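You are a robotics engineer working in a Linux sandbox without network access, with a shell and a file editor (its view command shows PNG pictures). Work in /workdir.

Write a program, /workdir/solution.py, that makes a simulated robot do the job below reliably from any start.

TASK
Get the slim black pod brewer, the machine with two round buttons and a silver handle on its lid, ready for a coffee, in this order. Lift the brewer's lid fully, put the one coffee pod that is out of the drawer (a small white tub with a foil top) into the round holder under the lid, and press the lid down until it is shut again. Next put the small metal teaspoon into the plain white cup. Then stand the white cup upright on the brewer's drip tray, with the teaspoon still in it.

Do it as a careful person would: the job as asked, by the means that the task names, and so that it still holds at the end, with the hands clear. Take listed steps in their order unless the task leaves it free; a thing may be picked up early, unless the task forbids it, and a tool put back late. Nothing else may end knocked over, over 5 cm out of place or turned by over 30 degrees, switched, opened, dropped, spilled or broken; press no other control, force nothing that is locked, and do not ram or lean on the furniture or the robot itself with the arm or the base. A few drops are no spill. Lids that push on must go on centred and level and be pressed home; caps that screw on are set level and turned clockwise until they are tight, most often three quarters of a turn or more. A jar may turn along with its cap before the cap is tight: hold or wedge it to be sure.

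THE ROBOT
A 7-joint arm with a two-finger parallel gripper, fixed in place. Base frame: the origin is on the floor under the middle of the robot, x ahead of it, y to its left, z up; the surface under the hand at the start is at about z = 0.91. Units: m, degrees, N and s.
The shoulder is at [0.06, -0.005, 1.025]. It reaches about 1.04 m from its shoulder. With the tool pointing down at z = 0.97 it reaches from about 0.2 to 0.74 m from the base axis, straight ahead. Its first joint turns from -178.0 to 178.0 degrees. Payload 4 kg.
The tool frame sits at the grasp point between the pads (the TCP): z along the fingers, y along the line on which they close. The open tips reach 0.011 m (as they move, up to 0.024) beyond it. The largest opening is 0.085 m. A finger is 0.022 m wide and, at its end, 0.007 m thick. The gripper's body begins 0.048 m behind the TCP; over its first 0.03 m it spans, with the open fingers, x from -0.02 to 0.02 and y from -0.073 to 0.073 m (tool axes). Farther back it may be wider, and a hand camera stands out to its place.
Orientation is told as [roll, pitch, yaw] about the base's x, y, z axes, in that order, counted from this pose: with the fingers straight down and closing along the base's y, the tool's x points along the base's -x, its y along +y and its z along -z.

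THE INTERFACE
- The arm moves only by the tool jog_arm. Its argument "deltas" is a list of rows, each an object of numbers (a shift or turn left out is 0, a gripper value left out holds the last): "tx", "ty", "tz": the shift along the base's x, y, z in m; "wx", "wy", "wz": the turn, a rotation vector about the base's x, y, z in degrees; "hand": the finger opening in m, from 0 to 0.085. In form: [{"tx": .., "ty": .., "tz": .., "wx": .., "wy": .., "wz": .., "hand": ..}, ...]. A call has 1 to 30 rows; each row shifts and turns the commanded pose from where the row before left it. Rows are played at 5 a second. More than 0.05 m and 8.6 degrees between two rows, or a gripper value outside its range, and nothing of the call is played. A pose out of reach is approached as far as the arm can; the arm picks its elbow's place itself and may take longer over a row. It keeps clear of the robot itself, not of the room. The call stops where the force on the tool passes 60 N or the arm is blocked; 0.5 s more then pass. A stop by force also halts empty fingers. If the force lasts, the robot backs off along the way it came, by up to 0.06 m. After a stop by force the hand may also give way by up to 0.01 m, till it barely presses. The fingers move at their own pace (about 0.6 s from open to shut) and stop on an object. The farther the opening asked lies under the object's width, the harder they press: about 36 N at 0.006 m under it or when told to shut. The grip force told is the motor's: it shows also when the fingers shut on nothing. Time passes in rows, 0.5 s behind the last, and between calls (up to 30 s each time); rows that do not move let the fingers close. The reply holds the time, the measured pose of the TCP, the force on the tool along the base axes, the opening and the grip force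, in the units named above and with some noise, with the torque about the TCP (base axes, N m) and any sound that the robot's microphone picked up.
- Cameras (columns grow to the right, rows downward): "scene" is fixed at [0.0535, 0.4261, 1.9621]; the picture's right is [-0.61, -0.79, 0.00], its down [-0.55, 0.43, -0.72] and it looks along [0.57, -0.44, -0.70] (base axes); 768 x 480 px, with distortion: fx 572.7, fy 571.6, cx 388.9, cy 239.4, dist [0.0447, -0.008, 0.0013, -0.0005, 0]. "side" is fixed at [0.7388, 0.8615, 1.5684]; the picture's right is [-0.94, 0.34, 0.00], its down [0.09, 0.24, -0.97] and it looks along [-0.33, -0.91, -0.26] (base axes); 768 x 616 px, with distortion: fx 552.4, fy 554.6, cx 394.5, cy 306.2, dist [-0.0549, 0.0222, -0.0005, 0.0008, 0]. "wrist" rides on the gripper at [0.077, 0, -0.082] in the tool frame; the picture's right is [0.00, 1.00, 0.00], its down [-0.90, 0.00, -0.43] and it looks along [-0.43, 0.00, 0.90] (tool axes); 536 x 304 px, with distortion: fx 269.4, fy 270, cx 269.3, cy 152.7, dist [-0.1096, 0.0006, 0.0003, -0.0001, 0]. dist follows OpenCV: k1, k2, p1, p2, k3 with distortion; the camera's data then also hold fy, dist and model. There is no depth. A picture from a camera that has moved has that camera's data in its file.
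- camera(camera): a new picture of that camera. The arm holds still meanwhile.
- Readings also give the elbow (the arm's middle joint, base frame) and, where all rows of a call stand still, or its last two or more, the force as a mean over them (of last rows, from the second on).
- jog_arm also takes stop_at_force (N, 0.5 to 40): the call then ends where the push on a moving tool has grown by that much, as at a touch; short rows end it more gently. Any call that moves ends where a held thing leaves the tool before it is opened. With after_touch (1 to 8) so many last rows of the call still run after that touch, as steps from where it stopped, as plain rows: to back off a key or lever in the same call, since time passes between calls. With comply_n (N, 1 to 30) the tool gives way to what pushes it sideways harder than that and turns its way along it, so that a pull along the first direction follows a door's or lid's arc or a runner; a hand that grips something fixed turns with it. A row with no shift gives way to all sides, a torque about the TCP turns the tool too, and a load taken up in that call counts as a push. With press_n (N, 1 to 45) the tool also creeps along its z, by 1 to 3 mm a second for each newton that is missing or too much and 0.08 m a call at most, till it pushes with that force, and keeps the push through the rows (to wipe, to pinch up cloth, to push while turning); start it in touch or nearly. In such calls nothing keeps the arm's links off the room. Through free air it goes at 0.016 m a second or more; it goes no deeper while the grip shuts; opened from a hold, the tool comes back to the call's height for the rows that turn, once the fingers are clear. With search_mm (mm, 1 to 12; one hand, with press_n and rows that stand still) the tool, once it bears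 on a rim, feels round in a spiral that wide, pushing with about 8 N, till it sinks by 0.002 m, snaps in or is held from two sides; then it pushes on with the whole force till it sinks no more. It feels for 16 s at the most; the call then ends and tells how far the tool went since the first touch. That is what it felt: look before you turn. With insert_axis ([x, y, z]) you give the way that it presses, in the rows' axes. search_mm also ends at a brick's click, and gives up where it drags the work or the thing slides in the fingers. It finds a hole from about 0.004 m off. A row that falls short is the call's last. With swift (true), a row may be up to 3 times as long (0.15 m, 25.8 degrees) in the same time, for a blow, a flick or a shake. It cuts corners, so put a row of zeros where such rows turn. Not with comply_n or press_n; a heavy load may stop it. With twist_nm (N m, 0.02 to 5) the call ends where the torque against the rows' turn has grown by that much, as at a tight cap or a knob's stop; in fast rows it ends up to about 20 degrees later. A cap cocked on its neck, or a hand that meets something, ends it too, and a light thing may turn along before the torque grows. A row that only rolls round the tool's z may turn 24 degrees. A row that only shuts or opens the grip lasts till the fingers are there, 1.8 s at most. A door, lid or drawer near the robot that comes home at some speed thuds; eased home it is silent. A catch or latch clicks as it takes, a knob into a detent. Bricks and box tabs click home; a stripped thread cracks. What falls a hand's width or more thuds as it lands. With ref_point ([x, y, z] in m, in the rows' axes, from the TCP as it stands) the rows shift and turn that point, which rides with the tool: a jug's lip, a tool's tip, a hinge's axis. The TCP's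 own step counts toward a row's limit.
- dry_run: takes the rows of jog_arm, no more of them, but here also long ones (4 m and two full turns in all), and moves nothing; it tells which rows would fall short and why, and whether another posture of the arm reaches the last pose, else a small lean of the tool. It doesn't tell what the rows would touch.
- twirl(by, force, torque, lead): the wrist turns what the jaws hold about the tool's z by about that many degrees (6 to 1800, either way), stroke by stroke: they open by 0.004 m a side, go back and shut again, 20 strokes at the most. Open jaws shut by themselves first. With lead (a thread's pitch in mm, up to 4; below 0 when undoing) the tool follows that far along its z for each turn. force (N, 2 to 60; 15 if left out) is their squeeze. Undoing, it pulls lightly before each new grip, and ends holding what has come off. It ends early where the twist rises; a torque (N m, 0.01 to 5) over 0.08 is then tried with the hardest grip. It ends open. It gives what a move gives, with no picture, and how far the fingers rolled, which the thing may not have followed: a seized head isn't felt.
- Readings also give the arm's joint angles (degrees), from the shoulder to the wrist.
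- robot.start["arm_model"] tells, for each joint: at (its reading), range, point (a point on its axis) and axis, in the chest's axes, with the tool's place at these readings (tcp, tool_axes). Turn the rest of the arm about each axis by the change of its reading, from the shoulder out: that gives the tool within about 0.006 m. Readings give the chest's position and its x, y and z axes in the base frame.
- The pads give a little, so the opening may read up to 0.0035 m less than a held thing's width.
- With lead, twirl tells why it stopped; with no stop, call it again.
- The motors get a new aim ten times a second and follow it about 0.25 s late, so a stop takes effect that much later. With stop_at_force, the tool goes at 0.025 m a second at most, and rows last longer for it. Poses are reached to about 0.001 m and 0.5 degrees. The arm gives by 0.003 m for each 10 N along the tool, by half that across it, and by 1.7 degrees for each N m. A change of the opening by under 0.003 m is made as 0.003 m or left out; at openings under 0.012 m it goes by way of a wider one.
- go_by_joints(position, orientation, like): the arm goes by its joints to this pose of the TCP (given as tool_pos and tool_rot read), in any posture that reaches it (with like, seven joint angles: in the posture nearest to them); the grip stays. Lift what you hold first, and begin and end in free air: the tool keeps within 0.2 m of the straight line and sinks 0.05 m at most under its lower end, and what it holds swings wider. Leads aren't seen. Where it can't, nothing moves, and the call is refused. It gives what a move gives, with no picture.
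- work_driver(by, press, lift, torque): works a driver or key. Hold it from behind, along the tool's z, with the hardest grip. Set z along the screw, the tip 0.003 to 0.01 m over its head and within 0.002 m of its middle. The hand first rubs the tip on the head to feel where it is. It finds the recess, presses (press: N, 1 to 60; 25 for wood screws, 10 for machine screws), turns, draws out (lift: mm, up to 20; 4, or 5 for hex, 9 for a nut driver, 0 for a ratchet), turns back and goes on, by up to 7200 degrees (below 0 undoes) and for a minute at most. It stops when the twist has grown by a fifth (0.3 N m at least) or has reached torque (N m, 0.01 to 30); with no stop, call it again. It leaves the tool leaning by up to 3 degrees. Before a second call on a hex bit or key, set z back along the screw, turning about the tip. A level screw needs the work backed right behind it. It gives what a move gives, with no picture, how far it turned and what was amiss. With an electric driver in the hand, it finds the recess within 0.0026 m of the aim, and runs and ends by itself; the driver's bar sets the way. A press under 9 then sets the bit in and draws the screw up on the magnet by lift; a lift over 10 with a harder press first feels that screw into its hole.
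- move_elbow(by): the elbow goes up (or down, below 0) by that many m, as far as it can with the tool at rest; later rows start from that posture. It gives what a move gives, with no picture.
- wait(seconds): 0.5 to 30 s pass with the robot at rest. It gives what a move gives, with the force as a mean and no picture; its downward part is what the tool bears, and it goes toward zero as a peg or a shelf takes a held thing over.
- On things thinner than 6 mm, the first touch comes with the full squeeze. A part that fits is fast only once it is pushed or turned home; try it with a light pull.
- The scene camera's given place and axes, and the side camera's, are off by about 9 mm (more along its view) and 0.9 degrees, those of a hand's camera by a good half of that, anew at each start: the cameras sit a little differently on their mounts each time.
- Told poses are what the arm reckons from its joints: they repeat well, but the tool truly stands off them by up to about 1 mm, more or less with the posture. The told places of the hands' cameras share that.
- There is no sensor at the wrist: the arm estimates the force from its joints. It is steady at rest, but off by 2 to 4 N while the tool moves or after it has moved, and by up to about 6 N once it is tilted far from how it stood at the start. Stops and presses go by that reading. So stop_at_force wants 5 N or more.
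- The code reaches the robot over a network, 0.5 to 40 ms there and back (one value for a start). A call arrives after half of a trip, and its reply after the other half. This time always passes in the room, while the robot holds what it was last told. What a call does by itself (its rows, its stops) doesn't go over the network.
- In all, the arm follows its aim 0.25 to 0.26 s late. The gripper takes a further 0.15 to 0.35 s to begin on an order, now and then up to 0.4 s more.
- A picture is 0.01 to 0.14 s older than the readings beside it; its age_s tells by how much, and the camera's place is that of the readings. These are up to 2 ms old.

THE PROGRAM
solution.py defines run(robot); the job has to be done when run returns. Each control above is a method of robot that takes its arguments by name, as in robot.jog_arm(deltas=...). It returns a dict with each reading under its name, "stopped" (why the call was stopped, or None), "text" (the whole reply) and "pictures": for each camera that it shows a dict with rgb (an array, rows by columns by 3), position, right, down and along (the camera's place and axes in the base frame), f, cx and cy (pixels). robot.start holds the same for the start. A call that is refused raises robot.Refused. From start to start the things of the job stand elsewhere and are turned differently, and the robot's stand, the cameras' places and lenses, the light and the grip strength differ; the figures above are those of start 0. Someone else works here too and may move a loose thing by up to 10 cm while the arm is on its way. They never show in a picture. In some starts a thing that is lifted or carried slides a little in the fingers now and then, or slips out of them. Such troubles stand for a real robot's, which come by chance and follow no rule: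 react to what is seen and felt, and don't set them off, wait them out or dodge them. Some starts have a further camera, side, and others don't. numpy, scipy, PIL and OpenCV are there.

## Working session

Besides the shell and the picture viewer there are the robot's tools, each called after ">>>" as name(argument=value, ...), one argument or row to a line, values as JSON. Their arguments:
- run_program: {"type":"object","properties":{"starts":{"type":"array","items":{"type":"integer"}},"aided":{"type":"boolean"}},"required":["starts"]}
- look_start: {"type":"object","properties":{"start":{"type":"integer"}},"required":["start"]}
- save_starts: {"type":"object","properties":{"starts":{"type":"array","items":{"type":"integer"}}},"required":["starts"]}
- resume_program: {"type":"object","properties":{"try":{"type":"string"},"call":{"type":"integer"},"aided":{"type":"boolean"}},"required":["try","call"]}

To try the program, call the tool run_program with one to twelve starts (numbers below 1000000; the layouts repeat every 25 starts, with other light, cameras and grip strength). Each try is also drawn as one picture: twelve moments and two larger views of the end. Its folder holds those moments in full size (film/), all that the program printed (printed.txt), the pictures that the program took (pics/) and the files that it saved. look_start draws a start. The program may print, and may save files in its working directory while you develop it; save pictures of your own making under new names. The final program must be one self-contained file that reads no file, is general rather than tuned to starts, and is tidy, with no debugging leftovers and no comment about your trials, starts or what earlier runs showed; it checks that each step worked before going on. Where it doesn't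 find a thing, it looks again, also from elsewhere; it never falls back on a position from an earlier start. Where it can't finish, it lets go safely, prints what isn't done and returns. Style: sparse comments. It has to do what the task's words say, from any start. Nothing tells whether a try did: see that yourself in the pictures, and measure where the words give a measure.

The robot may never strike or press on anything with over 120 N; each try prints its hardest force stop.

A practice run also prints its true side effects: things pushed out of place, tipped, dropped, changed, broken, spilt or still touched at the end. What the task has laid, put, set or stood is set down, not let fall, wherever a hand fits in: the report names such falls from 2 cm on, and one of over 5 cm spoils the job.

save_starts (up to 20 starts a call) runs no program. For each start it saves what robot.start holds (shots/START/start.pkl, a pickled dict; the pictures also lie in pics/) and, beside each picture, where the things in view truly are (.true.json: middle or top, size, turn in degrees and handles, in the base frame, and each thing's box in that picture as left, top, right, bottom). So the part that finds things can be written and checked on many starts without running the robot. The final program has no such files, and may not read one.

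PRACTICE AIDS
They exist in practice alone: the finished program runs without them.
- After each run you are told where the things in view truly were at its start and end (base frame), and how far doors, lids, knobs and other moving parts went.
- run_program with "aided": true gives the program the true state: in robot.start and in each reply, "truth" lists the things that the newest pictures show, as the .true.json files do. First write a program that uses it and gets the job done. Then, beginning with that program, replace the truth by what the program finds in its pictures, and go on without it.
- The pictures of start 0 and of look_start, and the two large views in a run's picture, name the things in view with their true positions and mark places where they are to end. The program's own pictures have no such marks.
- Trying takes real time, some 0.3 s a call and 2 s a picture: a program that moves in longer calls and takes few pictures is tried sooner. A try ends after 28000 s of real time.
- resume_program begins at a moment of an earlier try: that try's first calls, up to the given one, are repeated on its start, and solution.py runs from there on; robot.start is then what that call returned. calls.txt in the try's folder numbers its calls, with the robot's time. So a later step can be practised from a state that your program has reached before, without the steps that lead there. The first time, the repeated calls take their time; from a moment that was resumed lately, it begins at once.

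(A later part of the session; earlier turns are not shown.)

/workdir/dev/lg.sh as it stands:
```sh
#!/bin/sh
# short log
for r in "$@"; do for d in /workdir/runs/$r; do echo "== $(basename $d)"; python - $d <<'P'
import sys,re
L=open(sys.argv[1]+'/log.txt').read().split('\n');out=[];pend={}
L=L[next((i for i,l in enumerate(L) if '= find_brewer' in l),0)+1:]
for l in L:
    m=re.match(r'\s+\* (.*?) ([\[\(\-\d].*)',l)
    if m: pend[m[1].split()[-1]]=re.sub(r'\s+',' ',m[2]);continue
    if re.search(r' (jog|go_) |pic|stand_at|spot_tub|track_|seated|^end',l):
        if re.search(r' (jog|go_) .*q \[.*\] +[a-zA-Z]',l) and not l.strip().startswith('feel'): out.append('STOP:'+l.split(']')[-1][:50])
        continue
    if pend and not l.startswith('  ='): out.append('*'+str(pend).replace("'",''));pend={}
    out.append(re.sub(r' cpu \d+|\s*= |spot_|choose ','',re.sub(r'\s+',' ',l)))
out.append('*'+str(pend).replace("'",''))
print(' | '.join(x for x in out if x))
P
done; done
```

>>> run_program(
  starts=[1750,1776,1802,1825,1851,1877,1425,1452],
  aided=true,
)

```text
start 1750: the program ran to its end; ended at 65 s after 42 calls; force stops 0; side effects: none; picture: runs/023_start1750/film.png
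truly, at the start (base frame, m): brewer lid middle [0.642, 0.171, 1.272], turned to 0.0 degrees (shut 0.0, open 80.0); dark roast pod middle [0.615, 0.198, 1.043], turned 135.0 degrees; teaspoon middle [0.573, 0.049, 1.007], turned 135.0 degrees; coffee cup middle [0.481, 0.141, 1.053], turned 135.0 degrees; brewer's drip tray top [0.631, 0.182, 1.022], turned 135.0 degrees; dishwasher tablet middle [0.468, -0.154, 0.922], turned 135.0 degrees; dishwasher tablet middle [0.511, -0.197, 0.922], turned 135.0 degrees; dishwasher tablet middle [0.437, -0.185, 0.922], turned 135.0 degrees; tablet tray middle [0.474, -0.191, 0.922], turned 135.0 degrees; dishwasher tablet middle [0.479, -0.228, 0.922], turned 135.0 degrees; pod stand middle [0.606, 0.118, 0.962], turned -135.0 degrees; pod brewer middle [0.679, 0.134, 1.131], turned -135.0 degrees; blue tumbler middle [0.339, -0.339, 0.992], turned 135.0 degrees; brewer tank middle [0.734, 0.079, 1.25], turned -135.0 degrees; pod drawer middle [0.564, 0.161, 0.939], slid to 0.0 (shut 0.0, open 0.25); large cup button middle [0.614, 0.168, 1.286], slid to -0.0 (shut 0.0, open 0.002)
truly, at the end (base frame, m): brewer lid middle [0.663, 0.15, 1.342], turned to 79.9 degrees (shut 0.0, open 80.0); dark roast pod middle [0.634, 0.18, 1.229], turned 140.0 degrees; teaspoon middle [0.573, 0.049, 1.007], turned 135.0 degrees; coffee cup middle [0.481, 0.141, 1.053], turned 135.0 degrees; brewer's drip tray top [0.631, 0.182, 1.022], turned 135.0 degrees; large cup button middle [0.656, 0.126, 1.362], slid to -0.0 (shut 0.0, open 0.002); small cup button middle [0.687, 0.157, 1.362], slid to -0.0 (shut 0.0, open 0.002); brewer tank middle [0.734, 0.079, 1.25], turned -135.0 degrees; ice button middle [0.773, 0.337, 1.18], slid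 to -0.0 (shut 0.0, open 0.002); ice maker lid middle [0.846, 0.264, 1.241], turned to -0.0 degrees (shut 0.0, open 85.0); pod brewer middle [0.679, 0.134, 1.131], turned -135.0 degrees; garlic jar middle [0.663, 0.154, 1.677], turned -150.0 degrees; chili paste jar middle [0.584, 0.075, 1.675], turned -150.0 degrees; oregano jar middle [0.62, 0.118, 1.693], turned -150.0 degrees; salt canister middle [0.721, 0.198, 1.694], turned -150.0 degrees; garlic paste jar middle [0.542, 0.033, 1.68], turned -150.0 degrees
truly, parts that move: brewer lid turns from 0 (shut) to 80 (open) degrees: 0 at the start, 0 to 80 on the way, 79.9 at the end; pod drawer slides from 0 (shut) to 250 (open) mm: 0 at the start, 0 to 0 on the way, 0 at the end; large cup button slides from 0 (shut) to 2 (open) mm: -0 at the start, -0 to -0 on the way, -0 at the end; small cup button slides from 0 (shut) to 2 (open) mm: -0 at the start, -0 to -0 on the way, -0 at the end; ice button slides from 0 (shut) to 2 (open) mm: -0 at the start, -0 to -0 on the way, -0 at the end; ice maker lid turns from 0 (shut) to 85 (open) degrees: -0 at the start, -0 to -0 on the way, -0 at the end
<lambda>: the hand cannot get at it
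--- set up 70
[True]

start 1776: the program ran to its end; ended at 367 s after 222 calls; force stops 1, the hardest at 75 N; side effects: spilled 358 ml or g; brewer was pushed out of place; something was spilt; picture: runs/023_start1776/film.png
truly, at the start (base frame, m): brewer lid middle [0.571, 0.1, 1.272], turned to 0.0 degrees (shut 0.0, open 80.0); dark roast pod middle [0.544, 0.127, 1.043], turned 135.0 degrees; teaspoon middle [0.502, -0.021, 1.007], turned 135.0 degrees; coffee cup middle [0.41, 0.071, 1.053], turned 135.0 degrees; brewer's drip tray top [0.56, 0.112, 1.022], turned 135.0 degrees; pod brewer middle [0.608, 0.064, 1.131], turned -135.0 degrees; dishwasher tablet middle [0.397, -0.225, 0.922], turned 135.0 degrees; pod stand middle [0.536, 0.048, 0.962], turned -135.0 degrees; dishwasher tablet middle [0.44, -0.267, 0.922], turned 135.0 degrees; tablet tray middle [0.403, -0.262, 0.922], turned 135.0 degrees; brewer tank middle [0.663, 0.008, 1.25], turned -135.0 degrees; dishwasher tablet middle [0.366, -0.256, 0.922], turned 135.0 degrees; dishwasher tablet middle [0.409, -0.298, 0.922], turned 135.0 degrees; large cup button middle [0.543, 0.098, 1.286], slid to -0.0 (shut 0.0, open 0.002); pod drawer middle [0.493, 0.09, 0.939], slid to 0.0 (shut 0.0, open 0.25); coffee pod box middle [0.727, -0.122, 1.332], turned -135.0 degrees
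truly, at the end (base frame, m): brewer lid middle [0.583, 0.167, 1.342], turned to 79.3 degrees (shut 0.0, open 80.0); dark roast pod middle [0.172, 0.24, 0.942], turned -45.0 degrees; brewer top [0.569, 0.207, 1.207], turned -160.0 degrees; teaspoon middle [0.504, -0.022, 1.007], turned 134.0 degrees; coffee cup middle [0.41, 0.071, 1.053], turned 135.0 degrees; brewer's drip tray top [0.568, 0.21, 1.022], turned 110.0 degrees; large cup button middle [0.566, 0.149, 1.362], slid to -0.0 (shut 0.0, open 0.002); small cup button middle [0.607, 0.164, 1.362], slid to -0.0 (shut 0.0, open 0.002); pod brewer middle [0.591, 0.146, 1.131], turned -160.0 degrees; ice button middle [0.702, 0.267, 1.18], slid to -0.0 (shut 0.0, open 0.002); hazelnut pod middle [0.447, 0.136, 0.95], turned 175.0 degrees; pod stand middle [0.536, 0.048, 0.962], turned -135.0 degrees; ice maker lid middle [0.776, 0.193, 1.241], turned to -0.0 degrees (shut 0.0, open 85.0); pod drawer middle [0.493, 0.09, 0.939], slid to 0.0 (shut 0.0, open 0.25); sealed water jug middle [0.613, 0.419, 1.047], turned -135.0 degrees; white cloth middle [0.431, 0.353, 0.921], its own corners [[0.406, 0.457, 0.921], [0.406, 0.456, 0.923], [0.516, 0.292, 0.923], [0.518, 0.293, 0.921]], 58% lying open
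truly, parts that move: brewer lid turns from 0 (shut) to 80 (open) degrees: 0 at the start, 0 to 80 on the way, 79.3 at the end; large cup button slides from 0 (shut) to 2 (open) mm: -0 at the start, -0 to -0 on the way, -0 at the end; pod drawer slides from 0 (shut) to 250 (open) mm: 0 at the start, 0 to 0 on the way, 0 at the end; small cup button slides from 0 (shut) to 2 (open) mm: -0 at the start, -0 to -0 on the way, -0 at the end; ice button slides from 0 (shut) to 2 (open) mm: -0 at the start, -0 to -0 on the way, -0 at the end; ice maker lid turns from 0 (shut) to 85 (open) degrees: -0 at the start, -0 to -0 on the way, -0 at the end
--- set up 71
load pod: the pod is not in sight
load pod: the arm fell short
load pod: the arm fell short
[False]

start 1802: the program ran to its end; ended at 108 s after 62 calls; force stops 0; side effects: none; picture: runs/023_start1802/film.png
truly, at the start (base frame, m): brewer lid middle [0.483, 0.425, 1.272], turned to 0.0 degrees (shut 0.0, open 80.0); dark roast pod middle [0.445, 0.425, 1.043], turned -180.0 degrees; teaspoon middle [0.52, 0.29, 1.007], turned -180.0 degrees; coffee cup middle [0.39, 0.29, 1.053], turned 180.0 degrees; brewer's drip tray top [0.467, 0.425, 1.022], turned 180.0 degrees; dishwasher tablet middle [0.59, 0.072, 0.922], turned -180.0 degrees; dishwasher tablet middle [0.59, 0.028, 0.922], turned -180.0 degrees; tablet tray middle [0.62, 0.05, 0.922], turned -180.0 degrees; dishwasher tablet middle [0.65, 0.072, 0.922], turned -180.0 degrees; dishwasher tablet middle [0.65, 0.028, 0.922], turned -180.0 degrees; blue tumbler middle [0.629, -0.15, 0.992], turned 180.0 degrees; pod stand middle [0.495, 0.363, 0.962], turned -90.0 degrees; pod drawer middle [0.435, 0.362, 0.939],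 slid to 0.0 (shut 0.0, open 0.25); pod brewer middle [0.535, 0.425, 1.131], turned -90.0 degrees; large cup button middle [0.465, 0.403, 1.286], slid to -0.0 (shut 0.0, open 0.002); brewer tank middle [0.613, 0.425, 1.25], turned -90.0 degrees
truly, at the end (base frame, m): brewer lid middle [0.513, 0.425, 1.342], turned to 80.0 degrees (shut 0.0, open 80.0); dark roast pod middle [0.47, 0.424, 1.229], turned -174.0 degrees; teaspoon middle [0.52, 0.29, 1.007], turned 180.0 degrees; coffee cup middle [0.39, 0.29, 1.053], turned 180.0 degrees; brewer's drip tray top [0.467, 0.425, 1.022], turned 180.0 degrees; large cup button middle [0.525, 0.403, 1.362], slid to -0.0 (shut 0.0, open 0.002); small cup button middle [0.525, 0.447, 1.362], slid to -0.0 (shut 0.0, open 0.002); brewer tank middle [0.613, 0.425, 1.25], turned -90.0 degrees; ice button middle [0.458, 0.635, 1.18], slid to -0.0 (shut 0.0, open 0.002); ice maker lid middle [0.562, 0.635, 1.241], turned to -0.0 degrees (shut 0.0, open 85.0); pod brewer middle [0.535, 0.425, 1.131], turned -90.0 degrees; garlic jar middle [0.51, 0.428, 1.677], turned -105.0 degrees; chili paste jar middle [0.51, 0.316, 1.675], turned -105.0 degrees; oregano jar middle [0.505, 0.372, 1.693], turned -105.0 degrees; salt canister middle [0.52, 0.5, 1.694], turned -105.0 degrees; garlic paste jar middle [0.51, 0.256, 1.68], turned -105.0 degrees
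truly, parts that move: brewer lid turns from 0 (shut) to 80 (open) degrees: 0 at the start, 0 to 80 on the way, 80 at the end; pod drawer slides from 0 (shut) to 250 (open) mm: 0 at the start, 0 to 0 on the way, 0 at the end; large cup button slides from 0 (shut) to 2 (open) mm: -0 at the start, -0 to -0 on the way, -0 at the end; small cup button slides from 0 (shut) to 2 (open) mm: -0 at the start, -0 to -0 on the way, -0 at the end; ice button slides from 0 (shut) to 2 (open) mm: -0 at the start, -0 to -0 on the way, -0 at the end; ice maker lid turns from 0 (shut) to 85 (open) degrees: -0 at the start, -0 to -0 on the way, -0 at the end
<lambda>: the pod is no longer where it was seen
--- set up 72
[True]

start 1825: the program ran to its end; ended at 168 s after 92 calls; force stops 0; side effects: none; picture: runs/023_start1825/film.png
truly, at the start (base frame, m): brewer lid middle [0.642, 0.171, 1.272], turned to 0.0 degrees (shut 0.0, open 80.0); dark roast pod middle [0.615, 0.198, 1.043], turned 135.0 degrees; teaspoon middle [0.573, 0.049, 1.007], turned 135.0 degrees; coffee cup middle [0.481, 0.141, 1.053], turned 135.0 degrees; brewer's drip tray top [0.631, 0.182, 1.022], turned 135.0 degrees; dishwasher tablet middle [0.468, -0.154, 0.922], turned 135.0 degrees; dishwasher tablet middle [0.511, -0.197, 0.922], turned 135.0 degrees; dishwasher tablet middle [0.437, -0.185, 0.922], turned 135.0 degrees; tablet tray middle [0.474, -0.191, 0.922], turned 135.0 degrees; dishwasher tablet middle [0.479, -0.228, 0.922], turned 135.0 degrees; pod stand middle [0.606, 0.118, 0.962], turned -135.0 degrees; pod brewer middle [0.679, 0.134, 1.131], turned -135.0 degrees; decaf pod middle [0.468, 0.157, 0.95], turned -145.0 degrees; blue tumbler middle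 [0.339, -0.339, 0.992], turned 135.0 degrees; brewer tank middle [0.734, 0.079, 1.25], turned -135.0 degrees; pod drawer middle [0.564, 0.161, 0.939], slid to 0.0 (shut 0.0, open 0.25)
truly, at the end (base frame, m): brewer lid middle [0.663, 0.15, 1.342], turned to 79.9 degrees (shut 0.0, open 80.0); dark roast pod middle [0.632, 0.18, 1.229], turned 9.0 degrees; teaspoon middle [0.573, 0.049, 1.007], turned 135.0 degrees; coffee cup middle [0.55, 0.247, 1.053], turned 135.0 degrees; brewer's drip tray top [0.631, 0.182, 1.022], turned 135.0 degrees; large cup button middle [0.656, 0.126, 1.362], slid to -0.0 (shut 0.0, open 0.002); small cup button middle [0.687, 0.157, 1.362], slid to -0.0 (shut 0.0, open 0.002); brewer tank middle [0.734, 0.079, 1.25], turned -135.0 degrees; ice button middle [0.773, 0.337, 1.18], slid to -0.0 (shut 0.0, open 0.002); ice maker lid middle [0.846, 0.264, 1.241], turned to -0.0 degrees (shut 0.0, open 85.0); pod brewer middle [0.679, 0.134, 1.131], turned -135.0 degrees; garlic jar middle [0.663, 0.154, 1.677], turned -150.0 degrees; chili paste jar middle [0.584, 0.075, 1.675], turned -150.0 degrees; oregano jar middle [0.62, 0.118, 1.693], turned -150.0 degrees; salt canister middle [0.721, 0.198, 1.694], turned -150.0 degrees; garlic paste jar middle [0.542, 0.033, 1.68], turned -150.0 degrees
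truly, parts that move: brewer lid turns from 0 (shut) to 80 (open) degrees: 0 at the start, 0 to 80 on the way, 79.9 at the end; pod drawer slides from 0 (shut) to 250 (open) mm: 0 at the start, 0 to 0 on the way, 0 at the end; large cup button slides from 0 (shut) to 2 (open) mm: -0 at the start, -0 to -0 on the way, -0 at the end; small cup button slides from 0 (shut) to 2 (open) mm: -0 at the start, -0 to -0 on the way, -0 at the end; ice button slides from 0 (shut) to 2 (open) mm: -0 at the start, -0 to -0 on the way, -0 at the end; ice maker lid turns from 0 (shut) to 85 (open) degrees: -0 at the start, -0 to -0 on the way, -0 at the end
--- set up 73
[True]

start 1851: the program ran to its end; ended at 110 s after 65 calls; force stops 0; side effects: none; picture: runs/023_start1851/film.png
truly, at the start (base frame, m): brewer lid middle [0.571, 0.1, 1.272], turned to 0.0 degrees (shut 0.0, open 80.0); dark roast pod middle [0.544, 0.127, 1.043], turned 135.0 degrees; teaspoon middle [0.502, -0.021, 1.007], turned 135.0 degrees; coffee cup middle [0.41, 0.071, 1.053], turned 135.0 degrees; brewer's drip tray top [0.56, 0.112, 1.022], turned 135.0 degrees; pod brewer middle [0.608, 0.064, 1.131], turned -135.0 degrees; dishwasher tablet middle [0.397, -0.225, 0.922], turned 135.0 degrees; pod stand middle [0.536, 0.048, 0.962], turned -135.0 degrees; dishwasher tablet middle [0.44, -0.267, 0.922], turned 135.0 degrees; tablet tray middle [0.403, -0.262, 0.922], turned 135.0 degrees; brewer tank middle [0.663, 0.008, 1.25], turned -135.0 degrees; dishwasher tablet middle [0.366, -0.256, 0.922], turned 135.0 degrees; dishwasher tablet middle [0.409, -0.298, 0.922], turned 135.0 degrees; large cup button middle [0.543, 0.098, 1.286], slid to -0.0 (shut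 0.0, open 0.002); pod drawer middle [0.493, 0.09, 0.939], slid to 0.0 (shut 0.0, open 0.25); coffee pod box middle [0.727, -0.122, 1.332], turned -135.0 degrees
truly, at the end (base frame, m): brewer lid middle [0.593, 0.079, 1.342], turned to 79.9 degrees (shut 0.0, open 80.0); dark roast pod middle [0.562, 0.11, 1.229], turned 142.0 degrees; teaspoon middle [0.502, -0.021, 1.007], turned 135.0 degrees; coffee cup middle [0.41, 0.071, 1.053], turned 135.0 degrees; brewer's drip tray top [0.56, 0.112, 1.022], turned 135.0 degrees; large cup button middle [0.585, 0.056, 1.362], slid to -0.0 (shut 0.0, open 0.002); small cup button middle [0.617, 0.087, 1.362], slid to -0.0 (shut 0.0, open 0.002); brewer tank middle [0.663, 0.009, 1.25], turned -135.0 degrees; ice button middle [0.702, 0.267, 1.18], slid to -0.0 (shut 0.0, open 0.002); ice maker lid middle [0.776, 0.193, 1.241], turned to -0.0 degrees (shut 0.0, open 85.0); pod brewer middle [0.608, 0.064, 1.131], turned -135.0 degrees; garlic jar middle [0.593, 0.083, 1.677], turned -150.0 degrees; chili paste jar middle [0.513, 0.004, 1.675], turned -150.0 degrees; oregano jar middle [0.549, 0.047, 1.693], turned -150.0 degrees; salt canister middle [0.651, 0.127, 1.694], turned -150.0 degrees; garlic paste jar middle [0.471, -0.038, 1.68], turned -150.0 degrees
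truly, parts that move: brewer lid turns from 0 (shut) to 80 (open) degrees: 0 at the start, 0 to 80 on the way, 79.9 at the end; large cup button slides from 0 (shut) to 2 (open) mm: -0 at the start, -0 to -0 on the way, -0 at the end; pod drawer slides from 0 (shut) to 250 (open) mm: 0 at the start, 0 to 0 on the way, 0 at the end; small cup button slides from 0 (shut) to 2 (open) mm: -0 at the start, -0 to -0 on the way, -0 at the end; ice button slides from 0 (shut) to 2 (open) mm: -0 at the start, -0 to -0 on the way, -0 at the end; ice maker lid turns from 0 (shut) to 85 (open) degrees: -0 at the start, -0 to -0 on the way, -0 at the end
<lambda>: the arm fell short
--- set up 74
[True]

start 1877: the program ran to its end; ended at 636 s after 238 calls; force stops 3, the hardest at 72 N; side effects: none; picture: runs/023_start1877/film.png
truly, at the start (base frame, m): brewer lid middle [0.483, 0.425, 1.272], turned to 0.0 degrees (shut 0.0, open 80.0); dark roast pod middle [0.445, 0.425, 1.043], turned -180.0 degrees; teaspoon middle [0.52, 0.29, 1.007], turned -180.0 degrees; coffee cup middle [0.39, 0.29, 1.053], turned 180.0 degrees; brewer's drip tray top [0.467, 0.425, 1.022], turned 180.0 degrees; dishwasher tablet middle [0.59, 0.072, 0.922], turned -180.0 degrees; dishwasher tablet middle [0.59, 0.028, 0.922], turned -180.0 degrees; tablet tray middle [0.62, 0.05, 0.922], turned -180.0 degrees; dishwasher tablet middle [0.65, 0.072, 0.922], turned -180.0 degrees; dishwasher tablet middle [0.65, 0.028, 0.922], turned -180.0 degrees; blue tumbler middle [0.629, -0.15, 0.992], turned 180.0 degrees; pod stand middle [0.495, 0.363, 0.962], turned -90.0 degrees; pod drawer middle [0.435, 0.362, 0.939], slid to 0.0 (shut 0.0, open 0.25); pod brewer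 middle [0.535, 0.425, 1.131], turned -90.0 degrees; large cup button middle [0.465, 0.403, 1.286], slid to -0.0 (shut 0.0, open 0.002); brewer tank middle [0.613, 0.425, 1.25], turned -90.0 degrees
truly, at the end (base frame, m): brewer lid middle [0.513, 0.425, 1.342], turned to 79.8 degrees (shut 0.0, open 80.0); dark roast pod middle [0.47, 0.424, 1.229], turned 144.0 degrees; teaspoon middle [0.52, 0.29, 1.007], turned -180.0 degrees; coffee cup middle [0.461, 0.243, 1.053], turned 176.0 degrees; brewer's drip tray top [0.467, 0.425, 1.022], turned -180.0 degrees; small cup button middle [0.524, 0.447, 1.362], slid to -0.0 (shut 0.0, open 0.002); large cup button middle [0.524, 0.403, 1.362], slid to -0.0 (shut 0.0, open 0.002); brewer tank middle [0.613, 0.425, 1.25], turned -90.0 degrees; ice button middle [0.458, 0.635, 1.18], slid to -0.0 (shut 0.0, open 0.002); ice maker lid middle [0.562, 0.635, 1.241], turned to -0.0 degrees (shut 0.0, open 85.0); pod brewer middle [0.535, 0.425, 1.131], turned -90.0 degrees; garlic jar middle [0.51, 0.428, 1.677], turned -105.0 degrees; chili paste jar middle [0.51, 0.316, 1.675], turned -105.0 degrees; oregano jar middle [0.505, 0.372, 1.693], turned -105.0 degrees; salt canister middle [0.52, 0.5, 1.694], turned -105.0 degrees; garlic paste jar middle [0.51, 0.256, 1.68], turned -105.0 degrees
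truly, parts that move: brewer lid turns from 0 (shut) to 80 (open) degrees: 0 at the start, 0 to 80 on the way, 79.8 at the end; pod drawer slides from 0 (shut) to 250 (open) mm: 0 at the start, 0 to 0 on the way, 0 at the end; large cup button slides from 0 (shut) to 2 (open) mm: -0 at the start, -0 to -0 on the way, -0 at the end; small cup button slides from 0 (shut) to 2 (open) mm: -0 at the start, -0 to -0 on the way, -0 at the end; ice button slides from 0 (shut) to 2 (open) mm: -0 at the start, -0 to -0 on the way, -0 at the end; ice maker lid turns from 0 (shut) to 85 (open) degrees: -0 at the start, -0 to -0 on the way, -0 at the end; dishwasher door turns from 0 (shut) to 88 (open) degrees: 0 at the start, 0 to 0 on the way, 0 at the end
--- set up 75
load pod: stopped in row 25: the force on the tool passed its limit at 72 N (the readings are from after the stop); the commanded pose is now the measured one
load pod: stopped in row 25: the force on the tool passed its limit at 62 N (the readings are from after the stop); the commanded pose is now the measured one
load pod: stopped in row 21: the force on the tool passed its limit at 60 N (the readings are from after the stop); the commanded pose is now the measured one
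[True]

start 1425: the program ran to its end; ended at 202 s after 103 calls; force stops 0; side effects: none; picture: runs/023_start1425/film.png
truly, at the start (base frame, m): brewer lid middle [0.642, 0.171, 1.272], turned to 0.0 degrees (shut 0.0, open 80.0); dark roast pod middle [0.615, 0.198, 1.043], turned 135.0 degrees; teaspoon middle [0.573, 0.049, 1.007], turned 135.0 degrees; coffee cup middle [0.481, 0.141, 1.053], turned 135.0 degrees; brewer's drip tray top [0.631, 0.182, 1.022], turned 135.0 degrees; dishwasher tablet middle [0.468, -0.154, 0.922], turned 135.0 degrees; dishwasher tablet middle [0.511, -0.197, 0.922], turned 135.0 degrees; dishwasher tablet middle [0.437, -0.185, 0.922], turned 135.0 degrees; tablet tray middle [0.474, -0.191, 0.922], turned 135.0 degrees; dishwasher tablet middle [0.479, -0.228, 0.922], turned 135.0 degrees; pod stand middle [0.606, 0.118, 0.962], turned -135.0 degrees; pod brewer middle [0.679, 0.134, 1.131], turned -135.0 degrees; blue tumbler middle [0.339, -0.339, 0.992], turned 135.0 degrees; brewer tank middle [0.734, 0.079, 1.25], turned -135.0 degrees; pod drawer middle [0.564, 0.161, 0.939], slid to 0.0 (shut 0.0, open 0.25); large cup button middle [0.614, 0.168, 1.286], slid to -0.0 (shut 0.0, open 0.002)
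truly, at the end (base frame, m): brewer lid middle [0.663, 0.15, 1.342], turned to 79.8 degrees (shut 0.0, open 80.0); dark roast pod middle [0.633, 0.181, 1.229], turned 159.0 degrees; teaspoon middle [0.573, 0.049, 1.007], turned 135.0 degrees; coffee cup middle [0.481, 0.141, 1.053], turned 135.0 degrees; brewer's drip tray top [0.631, 0.183, 1.022], turned 135.0 degrees; large cup button middle [0.656, 0.126, 1.362], slid to -0.0 (shut 0.0, open 0.002); small cup button middle [0.687, 0.157, 1.362], slid to -0.0 (shut 0.0, open 0.002); brewer tank middle [0.734, 0.079, 1.25], turned -135.0 degrees; ice button middle [0.773, 0.337, 1.18], slid to -0.0 (shut 0.0, open 0.002); ice maker lid middle [0.846, 0.264, 1.241], turned to -0.0 degrees (shut 0.0, open 85.0); pod brewer middle [0.679, 0.134, 1.131], turned -135.0 degrees; garlic jar middle [0.663, 0.154, 1.677], turned -150.0 degrees; chili paste jar middle [0.584, 0.075, 1.675], turned -150.0 degrees; oregano jar middle [0.62, 0.118, 1.693], turned -150.0 degrees; salt canister middle [0.721, 0.198, 1.694], turned -150.0 degrees; garlic paste jar middle [0.542, 0.033, 1.68], turned -150.0 degrees
truly, parts that move: brewer lid turns from 0 (shut) to 80 (open) degrees: 0 at the start, 0 to 80 on the way, 79.8 at the end; pod drawer slides from 0 (shut) to 250 (open) mm: 0 at the start, 0 to 0 on the way, 0 at the end; large cup button slides from 0 (shut) to 2 (open) mm: -0 at the start, -0 to -0 on the way, -0 at the end; small cup button slides from 0 (shut) to 2 (open) mm: -0 at the start, -0 to -0 on the way, -0 at the end; ice button slides from 0 (shut) to 2 (open) mm: -0 at the start, -0 to -0 on the way, -0 at the end; ice maker lid turns from 0 (shut) to 85 (open) degrees: -0 at the start, -0 to -0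 on the way, -0 at the end; dishwasher start button slides from 0 (shut) to 2 (open) mm: -0 at the start, -0 to -0 on the way, -0 at the end
--- set up 57
[True]

start 1452: the program ran to its end; ended at 200 s after 103 calls; force stops 0; side effects: none; picture: runs/023_start1452/film.png
truly, at the start (base frame, m): brewer lid middle [0.483, 0.425, 1.272], turned to 0.0 degrees (shut 0.0, open 80.0); dark roast pod middle [0.445, 0.425, 1.043], turned -180.0 degrees; teaspoon middle [0.52, 0.29, 1.007], turned -180.0 degrees; coffee cup middle [0.39, 0.29, 1.053], turned 180.0 degrees; brewer's drip tray top [0.467, 0.425, 1.022], turned 180.0 degrees; dishwasher tablet middle [0.59, 0.072, 0.922], turned -180.0 degrees; dishwasher tablet middle [0.59, 0.028, 0.922], turned -180.0 degrees; tablet tray middle [0.62, 0.05, 0.922], turned -180.0 degrees; dishwasher tablet middle [0.65, 0.072, 0.922], turned -180.0 degrees; dishwasher tablet middle [0.65, 0.028, 0.922], turned -180.0 degrees; decaf pod middle [0.37, 0.292, 0.95], turned -100.0 degrees; blue tumbler middle [0.629, -0.15, 0.992], turned 180.0 degrees; pod stand middle [0.495, 0.363, 0.962], turned -90.0 degrees; pod drawer middle [0.435, 0.362, 0.939], slid to 0.0 (shut 0.0, open 0.25); pod brewer middle [0.535, 0.425, 1.131], turned -90.0 degrees; hazelnut pod middle [0.37, 0.362, 0.95], turned -140.0 degrees
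truly, at the end (base frame, m): brewer lid middle [0.511, 0.425, 1.342], turned to 79.2 degrees (shut 0.0, open 80.0); dark roast pod middle [0.468, 0.426, 1.229], turned -47.0 degrees; teaspoon middle [0.52, 0.29, 1.007], turned 180.0 degrees; coffee cup middle [0.39, 0.29, 1.053], turned 180.0 degrees; brewer's drip tray top [0.466, 0.425, 1.022], turned 180.0 degrees; large cup button middle [0.522, 0.403, 1.362], slid to -0.0 (shut 0.0, open 0.002); small cup button middle [0.522, 0.447, 1.362], slid to -0.0 (shut 0.0, open 0.002); brewer tank middle [0.611, 0.425, 1.25], turned -90.0 degrees; ice button middle [0.458, 0.635, 1.18], slid to -0.0 (shut 0.0, open 0.002); ice maker lid middle [0.562, 0.635, 1.241], turned to -0.0 degrees (shut 0.0, open 85.0); pod brewer middle [0.534, 0.425, 1.131], turned -90.0 degrees; garlic jar middle [0.51, 0.428, 1.677], turned -105.0 degrees; chili paste jar middle [0.51, 0.316, 1.675], turned -105.0 degrees; oregano jar middle [0.505, 0.372, 1.693], turned -105.0 degrees; salt canister middle [0.52, 0.5, 1.694], turned -105.0 degrees; garlic paste jar middle [0.51, 0.256, 1.68], turned -105.0 degrees
truly, parts that move: brewer lid turns from 0 (shut) to 80 (open) degrees: 0 at the start, 0 to 80 on the way, 79.2 at the end; pod drawer slides from 0 (shut) to 250 (open) mm: 0 at the start, 0 to 0 on the way, 0 at the end; large cup button slides from 0 (shut) to 2 (open) mm: -0 at the start, -0 to -0 on the way, -0 at the end; small cup button slides from 0 (shut) to 2 (open) mm: -0 at the start, -0 to -0 on the way, -0 at the end; ice button slides from 0 (shut) to 2 (open) mm: -0 at the start, -0 to -0 on the way, -0 at the end; ice maker lid turns from 0 (shut) to 85 (open) degrees: -0 at the start, -0 to -0 on the way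, -0 at the end
--- set up 58
[True]
```

```bash
cd /workdir; dev/lg.sh 023_start1776 023_start1877 023_start1802 023_start1825 023_start1425 023_start1452 | sed 's/ | pod_is_in | lid_is_up | lid_is_up True//g; s/lift_lid | .*lid_is_up True | plan/plan/; s/stopped in row//g' | cut -c1-1500
```

```text
== 023_start1776
plan(0.23 az 0 pitch 20) | *{pod: [0.169 0.036 0.02 ] -134 90, brewer: ([0.61, 0.06, 1.135], -135.0, 2), lid: 79.9} | load_pod | STOP:  thud | *{pod: [ 0.348 0.176 -0.063] -178 180, brewer: ([0.533, 0.148, 1.132], -148.0, 2), lid: 66.1, teaspoon: [-0.095 0.12 0.002] 2 0} |  !! load_pod Failed('the pod is not in sight') | pod_is_in | lid_is_up | lid_is_up False | pod_is_in False | *{lid: 76.5, teaspoon: [-0.125 0.117 0.002] 12 0, brewer: ([0.533, 0.146, 1.132], -147.0, 2)} | load_pod | lift_lid | *{teaspoon: [-0.093 0.119 0.002] 10 0, brewer: ([0.55, 0.122, 1.132], -146.0, 1), lid: 76.4} |  !! lift_lid Failed('the arm fell short') |  !! load_pod Failed('the arm fell short') | pod_is_in | lid_is_up | STOP:  2: the force on the tool passed it | lid_is_up False | pod_is_in False | *{teaspoon: [-0.102 0.12 0.002] 12 0, brewer: ([0.552, 0.128, 1.132], -148.0, 2)} | load_pod | lift_lid | *{teaspoon: [-0.128 0.137 0.002] 24 0, brewer: ([0.589, 0.145, 1.131], -160.0, 0), lid: 66.1} |  !! lift_lid Failed('the arm fell short') |  !! load_pod Failed('the arm fell short') | pod_is_in | lid_is_up | lid_is_up False | pod_is_in False | load_pod | lift_lid | *{lid: 68.0} | pod_is_in | lid_is_up | lid_is_up False | pod_is_in False | load_pod | lift_lid | *{lid: 71.1} | pod_is_in | lid_is_up | lid_is_up False | pod_is_in False | load_pod | lift_lid | *{brewer: ([0.59, 0.145, 1.131], -160.0, 0), lid: 75.4} | pod_is_in | lid_is_up | lid_is_up False | pod_is_in False | load_pod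 | lift_lid | *{lid:
== 023_start1877
plan(0.23 az 0 pitch 20) | *{pod: [ 0.278 0.037 -0.065] 90 90} | load_pod | stand_up | plan(3.95 az 0 pitch 50) | plan(3.38 az 0 pitch 50) | STOP:  25: the force on the tool passed i | *{pod: [0.166 0.116 0.091] 126 179, teaspoon: [0.015 0.135 0.002] 0 0, cup: [0.103 0.159 0.048] 1 0} |  !! stand_up Failed(' 25: the force on the tool passed its limit at 72 N (the readings are from after the stop); the commanded pose is now the measur |  !! load_pod Failed(' 25: the force on the tool passed its limit at 72 N (the readings are from after the stop); the commanded pose is now the measur | *{pod: [ 0.278 0.037 -0.065] 90 90, cup: [0.099 0.159 0.048] 0 0} | pod_is_in False | load_pod | stand_up | plan(3.95 az 0 pitch 50) | plan(3.38 az 0 pitch 50) | STOP:  25: the force on the tool passed i | *{pod: [0.166 0.117 0.075] 128 177, cup: [0.08 0.183 0.048] -4 1, lid: 79.9} |  !! stand_up Failed(' 25: the force on the tool passed its limit at 62 N (the readings are from after the stop); the commanded pose is now the measur |  !! load_pod Failed(' 25: the force on the tool passed its limit at 62 N (the readings are from after the stop); the commanded pose is now the measur | *{pod: [ 0.276 0.038 -0.065] 90 90, cup: [0.078 0.183 0.048] -4 0} | pod_is_in False | load_pod | stand_up | plan(3.95 az 0 pitch 50) | *{pod: [ 0.171 -0.003 0.022] 26 180} | stand_up | plan(3.95 az 0 pitch 50) | plan(3.38 az 0 pitch 50) | STOP:  21: the force on the tool passed i | *{pod: [0.168 0.116 0.06 ] 59 88, c
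== 023_start1802
plan(0.15 az 0 pitch 35) | load_pod | plan(0.40 az 5 pitch 11) | *{pod: [0.065 0.001 0.224] 6 0} | pod_is_in True | *{}
== 023_start1825
plan(0.40 az 5 pitch 11) | *{pod: [0.066 0.146 0.02 ] 121 90, cup: [0.146 0.138 0.048] 0 0} | load_pod | stand_up |  !! HemmedIn('the hand cannot get at it') |  !! stand_up HemmedIn('the hand cannot get at it') | move_cup | plan(0.22 az 5 pitch 5) | *{cup: [0.171 0.011 0.048] 0 0, lid: 79.9} | stand_up | plan(1.18 az 27 pitch 65) | plan(0.32 az 5 pitch 11) | *{pod: [0.066 0.001 0.224] -126 0} | pod_is_in True | *{}
== 023_start1425
plan(0.40 az 5 pitch 11) | STOP:  thud | *{pod: [ 0.072 -0.037 0.036] -74 90} | load_pod | stand_up | plan(3.60 az 15 pitch 35) | plan(3.60 az 17 pitch 35) | *{pod: [0.185 0.008 0.02 ] -45 90, lid: 79.9} | stand_up | plan(0.44 az 47 pitch 90) | plan(0.32 az 5 pitch 11) | plan(0.44 az -25 pitch 11) | plan(0.92 az -25 pitch 11) | *{pod: [ 0.066 -0.001 0.224] 24 0, lid: 79.8} | pod_is_in True | *{}
== 023_start1452
plan(0.40 az 5 pitch 11) | STOP:  thud | *{pod: [ 0.097 -0.006 -0.055] 120 0} | load_pod | stand_up | plan(3.49 az 93 pitch 65) | plan(3.49 az 98 pitch 65) | *{brewer: ([0.534, 0.425, 1.131], -90.0, 0), lid: 79.3} | stand_up | plan(0.54 az -20 pitch 50) | plan(0.32 az 5 pitch 11) | *{lid: 79.2, pod: [ 0.096 -0.007 -0.055] 120 0} | pod_is_in True | *{pod: [ 0.066 -0.001 0.224] 133 0} | *{}
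```

```bash
cd /workdir; grep -E -B9 -A1 'passed its' runs/023_start1776/log.txt | cut -c1-130 | head -24; echo; grep -E -B7 'jog.*passed its' runs/023_start1877/log.txt | grep -v spot_tub | cut -c1-130 | head -14
```

```text
        * pod brewer ([0.542, 0.121, 1.133], -142.0, 2)
        * brewer lid 76.4
    follow jog 128.0 [0.11  0.039 0.262] w 0.0000 F [-13.  -0.  54.] q [  38.   21.  -43.  110.   93.  117. -128.]  
        * teaspoon [-0.093  0.119  0.002] 10 0
        * pod brewer ([0.55, 0.122, 1.132], -146.0, 1)
  !! lift_lid Failed('the arm fell short')
  !! load_pod Failed('the arm fell short')
pod_is_in cpu 34
lid_is_up cpu 34
    reach jog 129.4 [0.114 0.056 0.259] w 0.0000 F [ 0. -4.  0.] q [  45.   23.  -34.  109.   92.  119. -131.] stopped in row 2: t
        * teaspoon [-0.102  0.12   0.002] 12 0

    follow jog 110.3 [ 0.319  0.036 -0.002] w 0.0688 F [-1. -1. -1.] q [ 50.  40. -74. 105.  67.  99.  39.]  
    pic 16 wrist
    follow jog 113.8 [ 0.276  0.037 -0.055] w 0.0688 F [-1. -1. -3.] q [ 46.  44. -70. 110.  74.  93.  38.]  
    grip jog 115.6 [ 0.276  0.037 -0.055] w 0.0428 F [-1. -1. -3.] q [ 46.  44. -70. 110.  74.  93.  38.]  
    follow jog 121.2 [0.158 0.121 0.088] w 0.0428 F [-1.  1.  7.] q [ -13.   71. -105.   70.   24.   96.   70.] stopped in row 25:
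--
    pic 24 wrist
    follow jog 192.3 [ 0.276  0.038 -0.056] w 0.0692 F [-1.  1. -2.] q [ 46.  43. -69. 111.  74.  92.  37.]  
    grip jog 194.2 [ 0.276  0.038 -0.056] w 0.0432 F [-2.  1. -2.] q [ 46.  43. -69. 111.  74.  92.  37.]  
        * dark roast pod [ 0.277  0.038 -0.065] 90 90
    follow jog 199.9 [0.159 0.122 0.073] w 0.0432 F [-3.  2.  2.] q [ -14.   72. -103.   72.   24.   94.   72.] stopped in row 25:
--
    pic 36 wrist
    follow jog 342.2 [ 0.177 -0.005  0.03 ] w 0.0692 F [ 0.  1. -2.] q [ 54.  26. -34.  94.  59.  72.  72.]  
```

```bash
cd /workdir; sed -n '/choose plan(0.23/,/^pod_is_in/p' runs/023_start1776/log.txt | grep -v spot_tub | cut -c1-125 | head -34; echo; sed -n '/^load_pod/,/!! stand_up/p' runs/023_start1877/log.txt | grep -E 'spot_tub.*cup|pic|choose' | cut -c1-90 | head -14; grep -A12 'choose plan(3.49 az 98' runs/023_start1452/log.txt | grep -v spot_tub | cut -c1-125
```

```text
  = choose plan(0.23 az 0 pitch 20)
    approach jog 41.2 [0.235 0.021 0.127] w 0.0692 F [-1. -3. -0.] q [  88.   31.   26.  100.   58.   91. -128.]  
    reach go_ 42.8 [ 0.164 -0.001  0.066] w 0.0692 F [-1. -4.  2.] q [  77.   32.   26.  102.   58.   76. -128.]  
    pic 8 wrist
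    follow jog 46.0 [ 0.099 -0.002  0.042] w 0.0692 F [ 0. -3.  1.] q [  71.   34.   28.  106.   63.   66. -130.]  
    pic 9 wrist
    grip jog 49.5 [ 0.099 -0.002  0.042] w 0.0408 F [ 0. -3.  1.] q [  71.   33.   28.  106.   63.   66. -130.]  
        * dark roast pod [ 0.09  -0.001  0.038] 1 0
    follow jog 54.7 [0.172 0.042 0.04 ] w 0.0408 F [-1.  1.  1.] q [ 32.  14.  26.  93. -20.  74. -91.]  
        * dark roast pod [0.173 0.04  0.03 ] -39 83
    feel jog 56.8 [0.172 0.041 0.033] w 0.0408 F [ 0. -1.  1.] q [ 32.  15.  26.  94. -21.  72. -90.] stopped in row 8: the f
        * dark roast pod [0.174 0.04  0.024] -38 83
    let_go jog 57.9 [0.172 0.041 0.033] w 0.0588 F [-0. -1. -0.] q [ 32.  15.  26.  93. -20.  73. -90.]  
        * dark roast pod [0.169 0.036 0.02 ] -134 90
    let_go jog 59.2 [0.159 0.055 0.106] w 0.0576 F [  1.  -1. -14.] q [ 29.  14.  27.  82. -19.  87. -92.]  
        * pod brewer ([0.61, 0.06, 1.135], -135.0, 2)
        * brewer lid 79.9
load_pod cpu 9
    reach jog 61.4 [0.23  0.075 0.217] w 0.0588 F [-6.  4. -1.] q [  36.    6.   23.   70.  -15.  101. -106.]  
        * dark roast pod [ 0.348  0.176 -0.063] -178 180
        * pod brewer ([0.538, 0.106, 1.161], -137.0, 15)
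        * brewer lid 77.1
    reach go_ 65.1 [0.214 0.068 0.226] w 0.0588 F [-1. -1.  1.] q [  46.    5.  -23.   78.   37.  103. -123.]  thud
        * pod brewer ([0.525, 0.132, 1.133], -138.0, 2)
        * brewer lid 71.8
    reach go_ 67.3 [0.137 0.108 0.152] w 0.0588 F [ 1. -2.  1.] q [  48.   20.  -41.  112.   63.  114. -142.]  
    visits jog 68.4 [0.136 0.108 0.153] w 0.0848 F [ 1. -2.  1.] q [  48.   20.  -40.  112.   63.  114. -142.]  
    pic 10 wrist
    reach jog 69.5 [0.134 0.079 0.18 ] w 0.0848 F [-0. -3. -0.] q [  53.   18.  -31.  105.   66.  112. -132.]  
    reach go_ 71.8 [0.191 0.042 0.152] w 0.0848 F [ 1. -3.  1.] q [  76.   22.   -4.   94.   57.  104. -128.]  
    reach go_ 73.8 [0.161 0.019 0.106] w 0.0848 F [-1. -4. -0.] q [  91.   34.   25.   98.   55.   92. -130.]  
    follow jog 74.7 [0.127 0.018 0.127] w 0.0848 F [ 1. -3.  0.] q [  88.   31.   26.  100.   58.   90. -128.]  
    pic 11 wrist
    reach go_ 81.8 [0.1   0.071 0.166] w 0.0848 F [-2. -1. -6.] q [  58.   20.   -7.   89.   53.  107. -120.]  

    pic 10 wrist
    pic 11 wrist
  = spot_tub 0.764 cup([0.144 0.135 0.047] [0. 0. 1.])
    pic 12 wrist
    pic 13 wrist
    pic 14 wrist
  = choose plan(3.95 az 0 pitch 50)
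    pic 15 wrist
  = spot_tub 0.171 cup([ 0.307 -0.053 -0.036] [0. 0. 1.])
  = spot_tub 0.592 cup([-0.019  0.088  0.035] [ 1.   -0.01  0.09])
  = choose plan(3.38 az 0 pitch 50)
    pic 16 wrist
  = spot_tub 0.164 cup([ 0.278  0.183 -0.036] [0. 0. 1.])
  = spot_tub 0.619 cup([-0.02   0.09   0.034] [1.   0.04 0.09])
  = choose plan(3.49 az 98 pitch 65)
    follow jog 106.7 [ 0.26  -0.106  0.006] w 0.0692 F [-2. -2. -1.] q [  58.   24.   -3.   87.  -18.   50. -133.]  
    pic 17 wrist
    follow jog 110.0 [ 0.264 -0.136 -0.058] w 0.0692 F [-0. -0.  0.] q [  60.   31.   -3.   89.  -20.   41. -132.]  
    grip jog 111.1 [ 0.264 -0.136 -0.058] w 0.0596 F [-0. -0.  0.] q [  60.   31.   -3.   89.  -19.   41. -132.]  
    follow jog 115.4 [0.177 0.002 0.045] w 0.0596 F [-1. -0. -0.] q [  58.   29.    7.   67.   -4.   84. -139.]  
    feel jog 118.1 [0.176 0.002 0.031] w 0.0596 F [1. 1. 1.] q [  58.   30.    7.   69.   -4.   82. -139.] stopped in row 11:
    let_go jog 119.6 [0.176 0.002 0.032] w 0.0589 F [1. 1. 1.] q [  58.   30.    7.   69.   -4.   82. -139.]  
    let_go jog 121.0 [0.175 0.003 0.105] w 0.0573 F [  2.  -0. -13.] q [  57.   30.    7.   54.   -5.   97. -139.]  
        * pod brewer ([0.538, 0.425, 1.135], -90.0, 2)
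```

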